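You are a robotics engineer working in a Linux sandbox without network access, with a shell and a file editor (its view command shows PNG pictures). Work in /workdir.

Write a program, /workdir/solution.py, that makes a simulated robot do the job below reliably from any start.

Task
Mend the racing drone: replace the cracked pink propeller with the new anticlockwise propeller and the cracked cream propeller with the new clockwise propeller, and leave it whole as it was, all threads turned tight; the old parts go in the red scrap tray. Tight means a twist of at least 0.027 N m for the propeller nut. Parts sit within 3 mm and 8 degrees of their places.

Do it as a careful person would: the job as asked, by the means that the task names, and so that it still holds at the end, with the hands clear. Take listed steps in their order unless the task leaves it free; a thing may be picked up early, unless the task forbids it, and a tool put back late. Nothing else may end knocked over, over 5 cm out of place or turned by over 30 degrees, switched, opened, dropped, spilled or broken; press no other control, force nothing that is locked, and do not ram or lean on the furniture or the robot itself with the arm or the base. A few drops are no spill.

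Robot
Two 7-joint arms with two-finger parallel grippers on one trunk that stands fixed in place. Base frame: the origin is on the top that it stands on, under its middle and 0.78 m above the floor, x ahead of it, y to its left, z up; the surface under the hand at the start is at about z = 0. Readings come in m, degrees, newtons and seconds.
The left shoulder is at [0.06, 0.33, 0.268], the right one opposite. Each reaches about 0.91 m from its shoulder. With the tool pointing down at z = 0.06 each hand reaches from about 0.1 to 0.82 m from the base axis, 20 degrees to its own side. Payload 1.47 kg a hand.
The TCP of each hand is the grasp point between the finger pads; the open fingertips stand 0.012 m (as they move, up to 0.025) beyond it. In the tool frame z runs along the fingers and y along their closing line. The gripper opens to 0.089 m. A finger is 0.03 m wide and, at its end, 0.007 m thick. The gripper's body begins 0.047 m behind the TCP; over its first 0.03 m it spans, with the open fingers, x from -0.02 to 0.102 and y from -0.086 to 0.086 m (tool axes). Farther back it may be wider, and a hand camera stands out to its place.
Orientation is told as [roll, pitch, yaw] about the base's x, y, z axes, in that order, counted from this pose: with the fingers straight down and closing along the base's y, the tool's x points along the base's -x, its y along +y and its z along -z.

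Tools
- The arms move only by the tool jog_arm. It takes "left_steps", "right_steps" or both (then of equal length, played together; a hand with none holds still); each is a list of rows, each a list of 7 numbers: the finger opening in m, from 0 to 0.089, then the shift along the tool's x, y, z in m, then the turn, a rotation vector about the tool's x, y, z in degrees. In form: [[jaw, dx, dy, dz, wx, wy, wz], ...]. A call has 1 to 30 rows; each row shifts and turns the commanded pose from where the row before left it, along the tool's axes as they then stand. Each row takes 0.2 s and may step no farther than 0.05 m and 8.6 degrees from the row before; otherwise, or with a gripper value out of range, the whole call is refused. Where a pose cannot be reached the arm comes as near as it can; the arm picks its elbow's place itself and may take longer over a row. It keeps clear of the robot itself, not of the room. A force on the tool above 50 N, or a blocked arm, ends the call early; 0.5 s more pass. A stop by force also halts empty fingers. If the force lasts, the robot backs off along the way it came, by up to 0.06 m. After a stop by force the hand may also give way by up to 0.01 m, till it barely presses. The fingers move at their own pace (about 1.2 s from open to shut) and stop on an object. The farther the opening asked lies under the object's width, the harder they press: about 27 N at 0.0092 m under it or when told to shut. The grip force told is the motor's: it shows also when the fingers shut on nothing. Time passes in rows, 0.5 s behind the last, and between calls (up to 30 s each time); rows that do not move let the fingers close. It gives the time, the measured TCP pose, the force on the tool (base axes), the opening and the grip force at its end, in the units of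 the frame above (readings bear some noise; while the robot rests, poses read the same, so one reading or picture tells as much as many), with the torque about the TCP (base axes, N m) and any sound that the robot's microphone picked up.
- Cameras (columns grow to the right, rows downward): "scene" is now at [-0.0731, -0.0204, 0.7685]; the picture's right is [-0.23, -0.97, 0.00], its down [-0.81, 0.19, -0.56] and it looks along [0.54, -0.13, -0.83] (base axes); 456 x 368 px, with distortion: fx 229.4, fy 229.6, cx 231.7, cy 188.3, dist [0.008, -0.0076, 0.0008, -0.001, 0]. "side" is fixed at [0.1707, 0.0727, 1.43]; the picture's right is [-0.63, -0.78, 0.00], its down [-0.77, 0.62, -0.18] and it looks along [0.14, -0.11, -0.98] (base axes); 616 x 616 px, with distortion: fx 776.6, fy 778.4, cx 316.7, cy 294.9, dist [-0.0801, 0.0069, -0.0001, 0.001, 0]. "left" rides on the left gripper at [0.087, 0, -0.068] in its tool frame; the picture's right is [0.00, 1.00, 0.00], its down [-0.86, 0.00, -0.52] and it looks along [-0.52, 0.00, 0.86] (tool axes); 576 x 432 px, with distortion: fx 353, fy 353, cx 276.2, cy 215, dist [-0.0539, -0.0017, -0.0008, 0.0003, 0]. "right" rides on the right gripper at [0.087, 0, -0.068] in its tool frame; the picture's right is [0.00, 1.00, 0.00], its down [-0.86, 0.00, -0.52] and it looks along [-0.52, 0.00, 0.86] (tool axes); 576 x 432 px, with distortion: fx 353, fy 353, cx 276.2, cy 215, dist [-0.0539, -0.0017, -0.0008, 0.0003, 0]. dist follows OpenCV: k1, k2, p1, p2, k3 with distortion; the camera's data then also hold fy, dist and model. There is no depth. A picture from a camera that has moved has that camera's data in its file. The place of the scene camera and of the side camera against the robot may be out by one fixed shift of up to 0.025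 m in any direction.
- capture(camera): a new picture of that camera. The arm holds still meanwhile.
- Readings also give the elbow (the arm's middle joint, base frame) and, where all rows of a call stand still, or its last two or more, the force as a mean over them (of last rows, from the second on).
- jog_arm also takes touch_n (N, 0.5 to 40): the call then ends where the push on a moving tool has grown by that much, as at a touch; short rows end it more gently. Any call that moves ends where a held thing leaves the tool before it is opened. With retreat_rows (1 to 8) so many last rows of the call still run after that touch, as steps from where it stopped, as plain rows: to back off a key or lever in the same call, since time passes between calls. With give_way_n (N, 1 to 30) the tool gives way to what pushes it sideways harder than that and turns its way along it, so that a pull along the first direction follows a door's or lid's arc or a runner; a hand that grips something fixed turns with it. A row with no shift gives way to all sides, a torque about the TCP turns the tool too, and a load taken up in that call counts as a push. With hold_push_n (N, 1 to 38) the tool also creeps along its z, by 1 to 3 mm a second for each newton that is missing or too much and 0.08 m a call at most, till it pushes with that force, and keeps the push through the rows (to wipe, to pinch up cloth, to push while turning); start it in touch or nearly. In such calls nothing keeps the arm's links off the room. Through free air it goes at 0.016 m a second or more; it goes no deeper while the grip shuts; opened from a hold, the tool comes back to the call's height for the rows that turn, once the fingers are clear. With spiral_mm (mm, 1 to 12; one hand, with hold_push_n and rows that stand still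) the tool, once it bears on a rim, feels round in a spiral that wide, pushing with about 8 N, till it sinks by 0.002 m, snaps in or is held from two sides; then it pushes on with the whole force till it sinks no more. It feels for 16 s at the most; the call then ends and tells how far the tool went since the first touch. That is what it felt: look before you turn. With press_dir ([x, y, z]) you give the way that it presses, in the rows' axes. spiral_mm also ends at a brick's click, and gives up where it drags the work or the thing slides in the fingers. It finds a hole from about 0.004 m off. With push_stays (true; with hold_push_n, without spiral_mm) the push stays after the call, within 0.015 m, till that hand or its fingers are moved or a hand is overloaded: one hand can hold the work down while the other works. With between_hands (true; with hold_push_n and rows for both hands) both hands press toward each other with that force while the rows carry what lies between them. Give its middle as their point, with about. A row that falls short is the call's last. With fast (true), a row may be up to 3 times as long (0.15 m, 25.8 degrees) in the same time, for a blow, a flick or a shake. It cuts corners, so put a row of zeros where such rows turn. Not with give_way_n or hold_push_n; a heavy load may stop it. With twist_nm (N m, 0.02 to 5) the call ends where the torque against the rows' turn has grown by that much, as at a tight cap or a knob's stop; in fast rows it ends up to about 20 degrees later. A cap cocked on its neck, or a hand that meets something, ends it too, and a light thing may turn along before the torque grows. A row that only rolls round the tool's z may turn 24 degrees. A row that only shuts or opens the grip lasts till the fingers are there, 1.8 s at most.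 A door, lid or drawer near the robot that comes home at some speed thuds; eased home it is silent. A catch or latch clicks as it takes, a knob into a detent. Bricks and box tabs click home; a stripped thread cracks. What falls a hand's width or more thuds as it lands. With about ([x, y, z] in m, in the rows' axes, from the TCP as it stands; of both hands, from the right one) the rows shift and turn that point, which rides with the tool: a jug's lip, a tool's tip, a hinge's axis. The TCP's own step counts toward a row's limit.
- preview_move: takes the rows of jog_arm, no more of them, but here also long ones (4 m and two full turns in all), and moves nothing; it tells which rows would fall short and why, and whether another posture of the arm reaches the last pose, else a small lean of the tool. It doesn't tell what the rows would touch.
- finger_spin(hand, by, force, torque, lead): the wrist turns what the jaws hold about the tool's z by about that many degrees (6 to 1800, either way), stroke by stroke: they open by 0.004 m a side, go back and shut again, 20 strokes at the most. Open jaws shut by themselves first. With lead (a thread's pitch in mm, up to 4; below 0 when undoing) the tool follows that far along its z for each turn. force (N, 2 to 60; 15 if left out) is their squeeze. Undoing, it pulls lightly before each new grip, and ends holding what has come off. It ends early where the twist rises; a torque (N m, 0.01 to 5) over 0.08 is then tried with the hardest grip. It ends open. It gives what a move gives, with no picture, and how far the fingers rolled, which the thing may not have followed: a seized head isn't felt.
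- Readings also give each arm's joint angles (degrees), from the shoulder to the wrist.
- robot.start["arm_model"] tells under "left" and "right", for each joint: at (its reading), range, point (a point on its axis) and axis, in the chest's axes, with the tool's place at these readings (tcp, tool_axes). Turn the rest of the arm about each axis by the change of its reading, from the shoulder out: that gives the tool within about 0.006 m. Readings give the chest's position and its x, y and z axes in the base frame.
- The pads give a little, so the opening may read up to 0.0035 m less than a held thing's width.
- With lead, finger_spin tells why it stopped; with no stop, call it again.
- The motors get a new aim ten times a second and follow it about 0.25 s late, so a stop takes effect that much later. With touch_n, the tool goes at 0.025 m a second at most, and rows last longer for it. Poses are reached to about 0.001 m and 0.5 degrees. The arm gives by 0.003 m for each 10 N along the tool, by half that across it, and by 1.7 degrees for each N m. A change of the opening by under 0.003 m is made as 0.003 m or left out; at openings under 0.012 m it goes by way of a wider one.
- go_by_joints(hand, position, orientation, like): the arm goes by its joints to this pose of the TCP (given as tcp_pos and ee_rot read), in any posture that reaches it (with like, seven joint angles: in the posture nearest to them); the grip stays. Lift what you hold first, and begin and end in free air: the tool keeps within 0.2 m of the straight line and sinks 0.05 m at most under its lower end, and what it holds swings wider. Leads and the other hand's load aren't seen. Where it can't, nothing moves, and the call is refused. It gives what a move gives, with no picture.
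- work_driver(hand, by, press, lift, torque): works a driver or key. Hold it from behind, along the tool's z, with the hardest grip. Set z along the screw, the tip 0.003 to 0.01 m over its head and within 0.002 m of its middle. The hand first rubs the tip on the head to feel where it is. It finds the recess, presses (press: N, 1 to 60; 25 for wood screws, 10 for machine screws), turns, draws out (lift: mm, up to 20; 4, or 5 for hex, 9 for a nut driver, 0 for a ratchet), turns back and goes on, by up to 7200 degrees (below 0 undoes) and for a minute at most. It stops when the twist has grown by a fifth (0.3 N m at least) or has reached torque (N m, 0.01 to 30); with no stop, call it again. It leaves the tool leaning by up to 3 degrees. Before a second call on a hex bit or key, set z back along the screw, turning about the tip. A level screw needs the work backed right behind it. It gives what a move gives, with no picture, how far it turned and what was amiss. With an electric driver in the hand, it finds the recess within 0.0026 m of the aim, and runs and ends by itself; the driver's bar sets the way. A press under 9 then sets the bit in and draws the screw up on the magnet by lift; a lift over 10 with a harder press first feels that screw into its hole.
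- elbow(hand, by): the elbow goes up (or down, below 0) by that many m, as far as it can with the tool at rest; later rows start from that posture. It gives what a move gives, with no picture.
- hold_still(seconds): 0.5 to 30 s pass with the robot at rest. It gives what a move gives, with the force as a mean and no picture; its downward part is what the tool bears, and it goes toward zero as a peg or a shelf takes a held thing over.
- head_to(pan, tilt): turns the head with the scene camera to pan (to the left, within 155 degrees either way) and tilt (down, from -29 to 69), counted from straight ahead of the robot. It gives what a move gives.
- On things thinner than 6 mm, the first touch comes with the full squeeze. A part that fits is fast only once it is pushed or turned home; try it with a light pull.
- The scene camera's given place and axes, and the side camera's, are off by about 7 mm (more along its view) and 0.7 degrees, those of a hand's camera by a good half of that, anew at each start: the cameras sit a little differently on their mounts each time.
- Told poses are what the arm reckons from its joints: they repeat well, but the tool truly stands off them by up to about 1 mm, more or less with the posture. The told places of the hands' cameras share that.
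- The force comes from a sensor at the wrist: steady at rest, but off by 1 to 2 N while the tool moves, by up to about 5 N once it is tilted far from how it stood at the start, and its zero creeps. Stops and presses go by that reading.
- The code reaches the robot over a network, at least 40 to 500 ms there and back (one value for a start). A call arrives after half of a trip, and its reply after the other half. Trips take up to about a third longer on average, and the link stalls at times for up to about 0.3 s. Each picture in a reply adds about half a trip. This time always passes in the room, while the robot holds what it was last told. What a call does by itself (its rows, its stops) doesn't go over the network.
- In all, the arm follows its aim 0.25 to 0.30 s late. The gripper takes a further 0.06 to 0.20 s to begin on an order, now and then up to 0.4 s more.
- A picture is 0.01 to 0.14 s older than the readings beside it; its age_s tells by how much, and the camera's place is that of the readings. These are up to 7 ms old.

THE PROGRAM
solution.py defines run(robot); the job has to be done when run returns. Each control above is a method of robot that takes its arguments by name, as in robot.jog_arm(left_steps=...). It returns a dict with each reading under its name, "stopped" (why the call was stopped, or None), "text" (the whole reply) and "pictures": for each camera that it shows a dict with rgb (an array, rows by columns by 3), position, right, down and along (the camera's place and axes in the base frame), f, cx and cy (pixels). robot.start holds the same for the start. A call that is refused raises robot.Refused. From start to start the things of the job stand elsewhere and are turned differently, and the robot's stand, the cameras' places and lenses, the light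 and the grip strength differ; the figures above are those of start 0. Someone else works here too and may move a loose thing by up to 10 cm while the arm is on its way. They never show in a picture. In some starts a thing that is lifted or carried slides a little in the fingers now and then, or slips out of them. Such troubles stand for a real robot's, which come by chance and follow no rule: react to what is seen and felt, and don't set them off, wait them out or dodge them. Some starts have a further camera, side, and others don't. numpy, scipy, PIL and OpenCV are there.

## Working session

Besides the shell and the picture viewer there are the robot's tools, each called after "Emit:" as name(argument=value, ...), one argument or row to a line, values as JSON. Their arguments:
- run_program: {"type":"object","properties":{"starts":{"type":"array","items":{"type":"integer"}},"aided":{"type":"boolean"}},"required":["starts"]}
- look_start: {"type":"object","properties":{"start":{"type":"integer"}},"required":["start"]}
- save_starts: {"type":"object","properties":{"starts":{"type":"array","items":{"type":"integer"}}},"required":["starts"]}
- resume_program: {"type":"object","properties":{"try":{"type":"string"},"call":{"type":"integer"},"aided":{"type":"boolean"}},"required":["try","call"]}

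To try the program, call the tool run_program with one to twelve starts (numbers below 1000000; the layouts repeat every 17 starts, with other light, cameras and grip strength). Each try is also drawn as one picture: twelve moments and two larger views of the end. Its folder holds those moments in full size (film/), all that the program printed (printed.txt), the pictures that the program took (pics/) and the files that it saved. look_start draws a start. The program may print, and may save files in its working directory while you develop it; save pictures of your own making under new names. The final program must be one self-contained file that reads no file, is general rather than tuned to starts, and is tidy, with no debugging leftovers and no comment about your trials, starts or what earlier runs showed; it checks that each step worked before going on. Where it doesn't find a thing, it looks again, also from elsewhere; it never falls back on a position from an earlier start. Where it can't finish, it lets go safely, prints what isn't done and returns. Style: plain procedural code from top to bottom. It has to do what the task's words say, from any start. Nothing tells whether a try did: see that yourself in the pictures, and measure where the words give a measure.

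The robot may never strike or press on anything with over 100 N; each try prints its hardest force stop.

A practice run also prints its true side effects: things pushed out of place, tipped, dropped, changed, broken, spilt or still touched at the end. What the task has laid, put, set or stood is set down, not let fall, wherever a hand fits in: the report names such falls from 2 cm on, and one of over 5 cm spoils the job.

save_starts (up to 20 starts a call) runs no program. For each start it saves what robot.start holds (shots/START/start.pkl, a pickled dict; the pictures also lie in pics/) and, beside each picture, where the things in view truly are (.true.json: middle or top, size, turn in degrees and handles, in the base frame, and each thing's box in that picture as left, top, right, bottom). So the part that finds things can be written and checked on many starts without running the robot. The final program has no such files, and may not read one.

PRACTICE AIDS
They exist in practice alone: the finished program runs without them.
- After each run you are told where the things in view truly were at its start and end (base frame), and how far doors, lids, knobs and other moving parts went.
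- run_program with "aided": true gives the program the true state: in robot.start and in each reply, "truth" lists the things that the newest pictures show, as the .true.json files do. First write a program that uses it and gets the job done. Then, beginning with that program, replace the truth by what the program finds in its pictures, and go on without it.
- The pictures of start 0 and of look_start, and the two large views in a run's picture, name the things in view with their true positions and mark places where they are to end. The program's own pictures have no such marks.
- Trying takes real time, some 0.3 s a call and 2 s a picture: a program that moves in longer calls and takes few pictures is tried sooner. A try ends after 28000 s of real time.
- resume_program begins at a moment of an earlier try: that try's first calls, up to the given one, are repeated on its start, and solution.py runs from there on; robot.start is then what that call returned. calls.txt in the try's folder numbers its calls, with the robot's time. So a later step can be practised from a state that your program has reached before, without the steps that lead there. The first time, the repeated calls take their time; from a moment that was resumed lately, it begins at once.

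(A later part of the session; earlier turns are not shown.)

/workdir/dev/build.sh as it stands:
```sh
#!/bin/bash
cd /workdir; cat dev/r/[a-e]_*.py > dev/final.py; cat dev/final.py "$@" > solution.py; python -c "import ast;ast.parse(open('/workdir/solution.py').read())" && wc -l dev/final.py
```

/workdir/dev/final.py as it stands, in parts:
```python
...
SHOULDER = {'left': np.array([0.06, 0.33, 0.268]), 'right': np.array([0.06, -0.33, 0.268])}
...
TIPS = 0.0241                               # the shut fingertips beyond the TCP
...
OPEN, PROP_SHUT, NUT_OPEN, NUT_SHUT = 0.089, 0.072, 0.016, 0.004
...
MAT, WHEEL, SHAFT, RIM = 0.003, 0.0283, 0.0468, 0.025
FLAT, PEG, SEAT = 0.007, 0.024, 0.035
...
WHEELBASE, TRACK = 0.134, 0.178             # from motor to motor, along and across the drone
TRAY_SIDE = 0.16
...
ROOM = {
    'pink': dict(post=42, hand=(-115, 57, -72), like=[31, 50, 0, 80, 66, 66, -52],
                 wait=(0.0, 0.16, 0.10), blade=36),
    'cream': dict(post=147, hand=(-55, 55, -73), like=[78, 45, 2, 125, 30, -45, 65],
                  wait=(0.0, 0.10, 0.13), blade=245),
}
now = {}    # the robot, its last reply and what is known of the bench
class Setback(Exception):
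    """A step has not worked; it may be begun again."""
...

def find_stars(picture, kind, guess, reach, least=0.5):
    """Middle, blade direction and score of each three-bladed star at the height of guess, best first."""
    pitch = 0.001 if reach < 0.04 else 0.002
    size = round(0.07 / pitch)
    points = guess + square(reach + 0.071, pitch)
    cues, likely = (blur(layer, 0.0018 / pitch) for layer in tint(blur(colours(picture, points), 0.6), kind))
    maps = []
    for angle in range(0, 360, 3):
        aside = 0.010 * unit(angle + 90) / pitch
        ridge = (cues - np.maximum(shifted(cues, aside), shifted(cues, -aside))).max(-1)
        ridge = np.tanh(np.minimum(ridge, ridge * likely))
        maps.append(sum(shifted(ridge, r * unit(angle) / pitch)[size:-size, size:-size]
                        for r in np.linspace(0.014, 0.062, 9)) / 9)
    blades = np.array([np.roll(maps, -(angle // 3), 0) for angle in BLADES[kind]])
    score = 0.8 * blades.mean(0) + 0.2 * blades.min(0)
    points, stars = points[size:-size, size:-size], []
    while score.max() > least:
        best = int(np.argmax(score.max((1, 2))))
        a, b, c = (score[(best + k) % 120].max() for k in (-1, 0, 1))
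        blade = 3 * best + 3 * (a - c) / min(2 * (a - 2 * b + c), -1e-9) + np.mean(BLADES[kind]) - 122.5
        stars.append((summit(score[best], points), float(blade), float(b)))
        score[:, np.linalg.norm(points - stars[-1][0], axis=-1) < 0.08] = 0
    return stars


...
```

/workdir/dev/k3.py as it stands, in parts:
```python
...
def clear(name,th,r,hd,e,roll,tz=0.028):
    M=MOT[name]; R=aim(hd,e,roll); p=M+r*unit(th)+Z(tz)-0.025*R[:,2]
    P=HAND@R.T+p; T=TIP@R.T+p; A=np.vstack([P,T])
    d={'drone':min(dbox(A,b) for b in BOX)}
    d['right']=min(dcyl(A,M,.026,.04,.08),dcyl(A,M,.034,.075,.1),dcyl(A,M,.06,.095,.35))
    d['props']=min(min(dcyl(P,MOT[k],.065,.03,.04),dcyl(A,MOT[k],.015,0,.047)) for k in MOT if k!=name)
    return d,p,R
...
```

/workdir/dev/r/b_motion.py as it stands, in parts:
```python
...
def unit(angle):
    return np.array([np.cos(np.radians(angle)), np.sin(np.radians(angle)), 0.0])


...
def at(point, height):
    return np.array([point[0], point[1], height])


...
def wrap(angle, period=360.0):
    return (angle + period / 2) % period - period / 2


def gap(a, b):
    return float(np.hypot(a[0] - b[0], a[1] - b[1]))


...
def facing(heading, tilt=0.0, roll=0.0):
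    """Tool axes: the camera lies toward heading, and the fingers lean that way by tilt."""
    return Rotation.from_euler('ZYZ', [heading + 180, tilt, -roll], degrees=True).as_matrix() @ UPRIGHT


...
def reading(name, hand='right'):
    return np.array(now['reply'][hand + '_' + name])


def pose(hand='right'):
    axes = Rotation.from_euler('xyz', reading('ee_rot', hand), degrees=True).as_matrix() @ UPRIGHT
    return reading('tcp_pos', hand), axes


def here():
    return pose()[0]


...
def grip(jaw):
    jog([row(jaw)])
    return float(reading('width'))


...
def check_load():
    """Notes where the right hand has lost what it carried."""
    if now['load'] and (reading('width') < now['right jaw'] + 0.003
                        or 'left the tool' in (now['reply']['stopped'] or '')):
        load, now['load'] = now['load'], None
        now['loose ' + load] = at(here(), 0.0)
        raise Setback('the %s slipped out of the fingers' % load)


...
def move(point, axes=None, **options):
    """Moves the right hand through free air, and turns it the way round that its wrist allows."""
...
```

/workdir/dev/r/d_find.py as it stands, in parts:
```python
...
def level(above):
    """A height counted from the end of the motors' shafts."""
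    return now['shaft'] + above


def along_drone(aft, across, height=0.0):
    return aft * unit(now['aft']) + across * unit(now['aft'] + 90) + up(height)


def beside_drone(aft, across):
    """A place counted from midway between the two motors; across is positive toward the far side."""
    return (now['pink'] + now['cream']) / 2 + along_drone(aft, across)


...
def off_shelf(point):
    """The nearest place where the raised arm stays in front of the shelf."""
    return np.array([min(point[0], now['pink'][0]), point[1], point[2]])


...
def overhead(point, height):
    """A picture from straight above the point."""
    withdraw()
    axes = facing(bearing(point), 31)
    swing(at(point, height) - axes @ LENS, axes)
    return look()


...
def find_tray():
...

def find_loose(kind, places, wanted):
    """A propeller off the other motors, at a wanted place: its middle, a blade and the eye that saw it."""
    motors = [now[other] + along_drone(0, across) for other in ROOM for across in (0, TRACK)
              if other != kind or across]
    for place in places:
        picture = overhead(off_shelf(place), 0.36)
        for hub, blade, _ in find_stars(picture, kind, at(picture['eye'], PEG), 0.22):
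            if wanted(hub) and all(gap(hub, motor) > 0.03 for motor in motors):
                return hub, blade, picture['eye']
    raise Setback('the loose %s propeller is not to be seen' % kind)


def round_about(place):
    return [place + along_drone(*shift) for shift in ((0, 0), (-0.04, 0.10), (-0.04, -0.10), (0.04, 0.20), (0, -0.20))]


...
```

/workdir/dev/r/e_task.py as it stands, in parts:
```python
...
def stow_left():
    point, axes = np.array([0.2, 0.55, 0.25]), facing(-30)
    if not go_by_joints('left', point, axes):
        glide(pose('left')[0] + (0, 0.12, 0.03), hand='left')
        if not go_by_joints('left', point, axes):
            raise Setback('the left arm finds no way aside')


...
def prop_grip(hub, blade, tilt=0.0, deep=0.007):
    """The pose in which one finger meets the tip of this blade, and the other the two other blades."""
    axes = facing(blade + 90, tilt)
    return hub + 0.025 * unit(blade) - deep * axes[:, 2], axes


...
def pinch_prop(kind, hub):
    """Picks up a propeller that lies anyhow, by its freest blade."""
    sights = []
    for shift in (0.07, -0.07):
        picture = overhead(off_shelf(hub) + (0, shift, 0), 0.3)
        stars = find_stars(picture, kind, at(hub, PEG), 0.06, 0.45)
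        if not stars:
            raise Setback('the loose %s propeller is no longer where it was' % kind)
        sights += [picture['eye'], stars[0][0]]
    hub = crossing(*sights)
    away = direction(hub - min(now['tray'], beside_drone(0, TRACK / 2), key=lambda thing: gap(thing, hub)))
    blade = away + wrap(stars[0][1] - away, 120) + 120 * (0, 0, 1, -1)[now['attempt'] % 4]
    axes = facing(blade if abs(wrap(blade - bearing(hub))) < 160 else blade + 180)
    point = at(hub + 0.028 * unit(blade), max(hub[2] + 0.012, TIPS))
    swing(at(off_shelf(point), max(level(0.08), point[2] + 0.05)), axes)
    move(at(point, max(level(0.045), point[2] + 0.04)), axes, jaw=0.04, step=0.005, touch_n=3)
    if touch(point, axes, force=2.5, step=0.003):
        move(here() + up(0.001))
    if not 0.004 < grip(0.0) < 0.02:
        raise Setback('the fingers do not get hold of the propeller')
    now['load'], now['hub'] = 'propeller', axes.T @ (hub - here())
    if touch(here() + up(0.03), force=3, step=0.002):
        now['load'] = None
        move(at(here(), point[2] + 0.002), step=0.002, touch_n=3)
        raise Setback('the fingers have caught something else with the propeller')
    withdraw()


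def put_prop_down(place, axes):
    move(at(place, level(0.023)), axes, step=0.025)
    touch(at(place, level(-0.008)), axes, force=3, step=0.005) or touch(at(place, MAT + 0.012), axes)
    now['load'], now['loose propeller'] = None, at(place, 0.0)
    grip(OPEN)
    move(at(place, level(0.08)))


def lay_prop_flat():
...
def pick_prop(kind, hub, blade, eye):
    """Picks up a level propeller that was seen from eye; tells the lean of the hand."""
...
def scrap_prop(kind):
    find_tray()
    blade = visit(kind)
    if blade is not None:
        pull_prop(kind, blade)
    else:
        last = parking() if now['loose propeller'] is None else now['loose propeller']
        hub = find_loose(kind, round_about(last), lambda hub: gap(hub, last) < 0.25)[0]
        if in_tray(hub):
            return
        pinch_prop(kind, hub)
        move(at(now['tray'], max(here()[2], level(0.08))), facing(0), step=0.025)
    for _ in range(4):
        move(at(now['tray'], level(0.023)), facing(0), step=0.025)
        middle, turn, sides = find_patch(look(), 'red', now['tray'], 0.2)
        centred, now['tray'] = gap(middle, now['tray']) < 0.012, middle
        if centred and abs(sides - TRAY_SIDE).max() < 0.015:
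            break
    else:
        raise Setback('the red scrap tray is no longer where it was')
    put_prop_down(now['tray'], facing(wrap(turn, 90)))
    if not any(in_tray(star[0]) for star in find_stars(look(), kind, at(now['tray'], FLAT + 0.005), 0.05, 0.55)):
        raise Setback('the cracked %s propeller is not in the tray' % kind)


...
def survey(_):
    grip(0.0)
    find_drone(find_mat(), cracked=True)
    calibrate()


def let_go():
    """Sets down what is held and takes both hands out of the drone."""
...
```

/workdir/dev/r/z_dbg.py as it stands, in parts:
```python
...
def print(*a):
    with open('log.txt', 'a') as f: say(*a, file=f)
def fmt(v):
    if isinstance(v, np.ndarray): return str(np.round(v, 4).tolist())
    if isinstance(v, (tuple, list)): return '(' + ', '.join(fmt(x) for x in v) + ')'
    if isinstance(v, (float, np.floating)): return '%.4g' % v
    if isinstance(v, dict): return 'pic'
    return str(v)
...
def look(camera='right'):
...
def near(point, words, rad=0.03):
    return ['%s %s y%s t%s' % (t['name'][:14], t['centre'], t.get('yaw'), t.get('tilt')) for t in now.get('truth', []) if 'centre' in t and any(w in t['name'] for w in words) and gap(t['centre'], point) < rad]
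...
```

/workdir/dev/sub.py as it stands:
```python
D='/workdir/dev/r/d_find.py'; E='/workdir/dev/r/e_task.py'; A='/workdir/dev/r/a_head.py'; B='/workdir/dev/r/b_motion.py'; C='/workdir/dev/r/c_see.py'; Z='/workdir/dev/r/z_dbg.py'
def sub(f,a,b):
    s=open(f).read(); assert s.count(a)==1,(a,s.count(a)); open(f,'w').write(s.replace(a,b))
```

View /workdir/view/m.png

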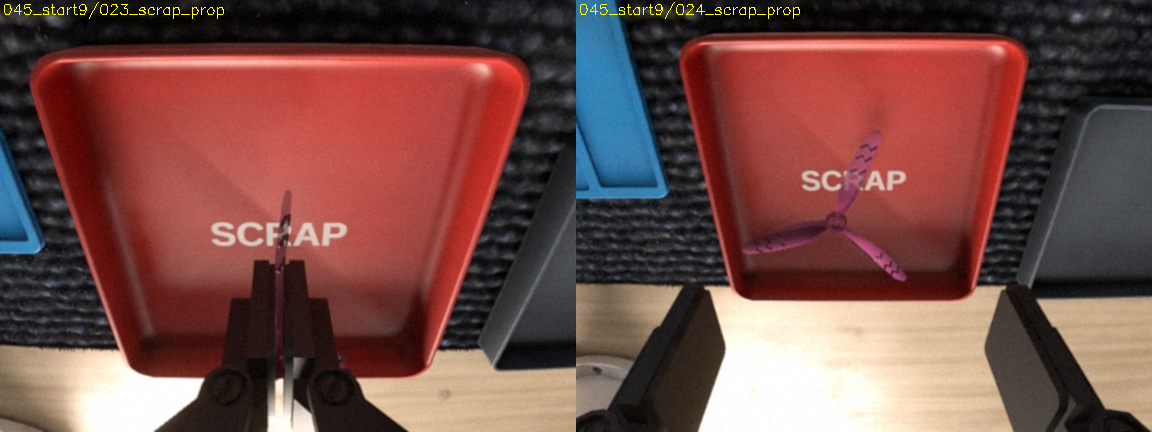

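```bash
cd /workdir && python - <<'EOF'
exec(open('dev/sub.py').read())
sub(C,'def find_stars(picture, kind, guess, reach, least=0.5):','def find_stars(picture, kind, guess, reach, least=0.5, ruled_out=()):')
sub(C,'''    points, stars = points[size:-size, size:-size], []
''','''    points, stars = points[size:-size, size:-size], []
    for place in ruled_out:
        score[:, np.linalg.norm((points - place)[..., :2], axis=-1) < 0.025] = 0
''')
s=open(D).read()
a=s.index('def find_loose('); b=s.index('def round_about(')
s=s[:a]+'''def loose_stars(picture, kind, around, reach):
    """The propellers of this colour, but for the sound one on the drone's far side."""
    mounted = now['cream' if kind == 'pink' else 'pink'] + along_drone(0, TRACK)
    return find_stars(picture, kind, at(around, PEG), reach, ruled_out=[mounted] + now.get('TESTOUT', []))


def find_loose(kind, places, wanted):
    """A loose propeller at a wanted place: its middle, a blade and the eye that saw it."""
    for place in places:
        picture = overhead(off_shelf(place), 0.36)
        for hub, blade, _ in loose_stars(picture, kind, picture['eye'], 0.22):
            if wanted(hub):
                return hub, blade, picture['eye']
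    raise Setback('the loose %s propeller is not to be seen' % kind)


'''+s[b:]
open(D,'w').write(s)
sub(E,"find_stars(picture, kind, at(hub, PEG), 0.06, 0.45)","loose_stars(picture, kind, hub, 0.06)")
sub(E,"    point = at(hub + 0.028 * unit(blade), max(hub[2] + 0.012, TIPS))","    point = at(hub + 0.045 * unit(blade), max(hub[2] + 0.002, TIPS))")
sub(E,"    if not 0.004 < grip(0.0) < 0.02:","    if not 0.0025 < grip(0.0) < 0.02:")
sub(B,"reading('width') < now['right jaw'] + 0.003","reading('width') < now['right jaw'] + 0.002")
sub(E,"    put_prop_down(now['tray'], facing(wrap(turn, 90)))","""    axes = facing(wrap(turn, 90))
    put_prop_down(now['tray'] - 0.6 * now['hub'][0] * axes[:, 0], axes)""")
EOF
cat > dev/t4.py <<'EOF'
def TEST(robot):
    now.clear()
    now.update({'robot': robot, 'reply': robot.start, 'mount': np.zeros(6), 'shaft': SHAFT, 'load': None, 'snapped': False, 'way back': []})
    for hand in SHOULDER:
        now[hand + ' aim'], now[hand + ' jaw'] = pose(hand), min(OPEN, float(reading('width', hand)))
    rng=np.random.default_rng(int(abs(reading('tcp_pos')).sum()*1e4))
    stow_left(); now['attempt']=0; survey(None); find_tray()
    def st(kind):
        w='anticlockwise' if kind=='pink' else 'clockwise'
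        return ['%s y%s t%s'%(t['centre'],t.get('yaw'),t.get('tilt')) for t in now['truth'] if t['name'].startswith(w) and 'centre' in t and abs(t['centre'][2]-0.035)+abs(t.get('tilt',0))>0.0005]+near(now['pink'],['drone'],0.3)
    for kind in (('pink','cream') if rng.random()<0.5 else ('cream','pink')):
      now['TESTOUT']=[now[kind]]
      now['loose propeller'], now['lies fair'] = None, True
      for cycle in range(3):
        for now['attempt'] in range(cycle>0,5):
          try:
            places = [beside_drone(*place) for place in ((0.07, 0.43), (0.0, 0.52), (0.04, 0.30), (-0.08, 0.40))]
            if now['loose propeller'] is not None:
                places = round_about(now['loose propeller']) + places
            found = find_loose(kind, places, lambda hub: gap(hub, now['tray']) > TRAY_SIDE / 2)
            if not now['lies fair']:
                print('  FOUND',st(kind))
                pinch_prop(kind, found[0]); look(); print('  PINCHED',st(kind))
                lay_prop_flat()
                found = find_loose(kind, round_about(here()), lambda hub: gap(hub, now['loose propeller']) < 0.12)
                print('  LAID',st(kind))
            tilt=pick_prop(kind,*found); look(); print('  PICKED',st(kind))
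            break
          except (Setback, robot.Refused) as e:
            print('While',e); let_go()
        else:
            print('GAVE UP'); break
        point, axes = prop_grip(at(now[kind], level(0.014)), now['aft'] + ROOM[kind]['blade'], 0)
        side = beside_drone(-0.01, -0.08)
        if cycle==2:
            move(at(now['tray'],level(0.08)),facing(0)); put_prop_down(now['tray'],facing(0)); break
        stand=beside_drone(0.08,0.42)
        u=rng.random()
        where=at(off_shelf(stand+u*(side-stand)),level(0.08)) if cycle==0 or rng.random()<0.4 else None
        if where is None:
            move(at(side,level(0.08)),axes); move(at(side,point[2]),axes,step=0.005,touch_n=4); where=at(side+u*(point+along_drone(0,-0.025)-side),point[2])
            move(where,axes,step=0.005,touch_n=4)
        else: move(where,facing(rng.uniform(-30,120)),step=0.025)
        print('DROP',kind,cycle,fmt(where-beside_drone(0,0)))
        grip(OPEN); now['load'],now['loose propeller']=None,at(here(),0)
        let_go()
    overhead(beside_drone(-0.03, -0.06), 0.4)
EOF
dev/build.sh dev/r/z_dbg.py dev/t4.py
```

```text
1099 dev/final.py
```

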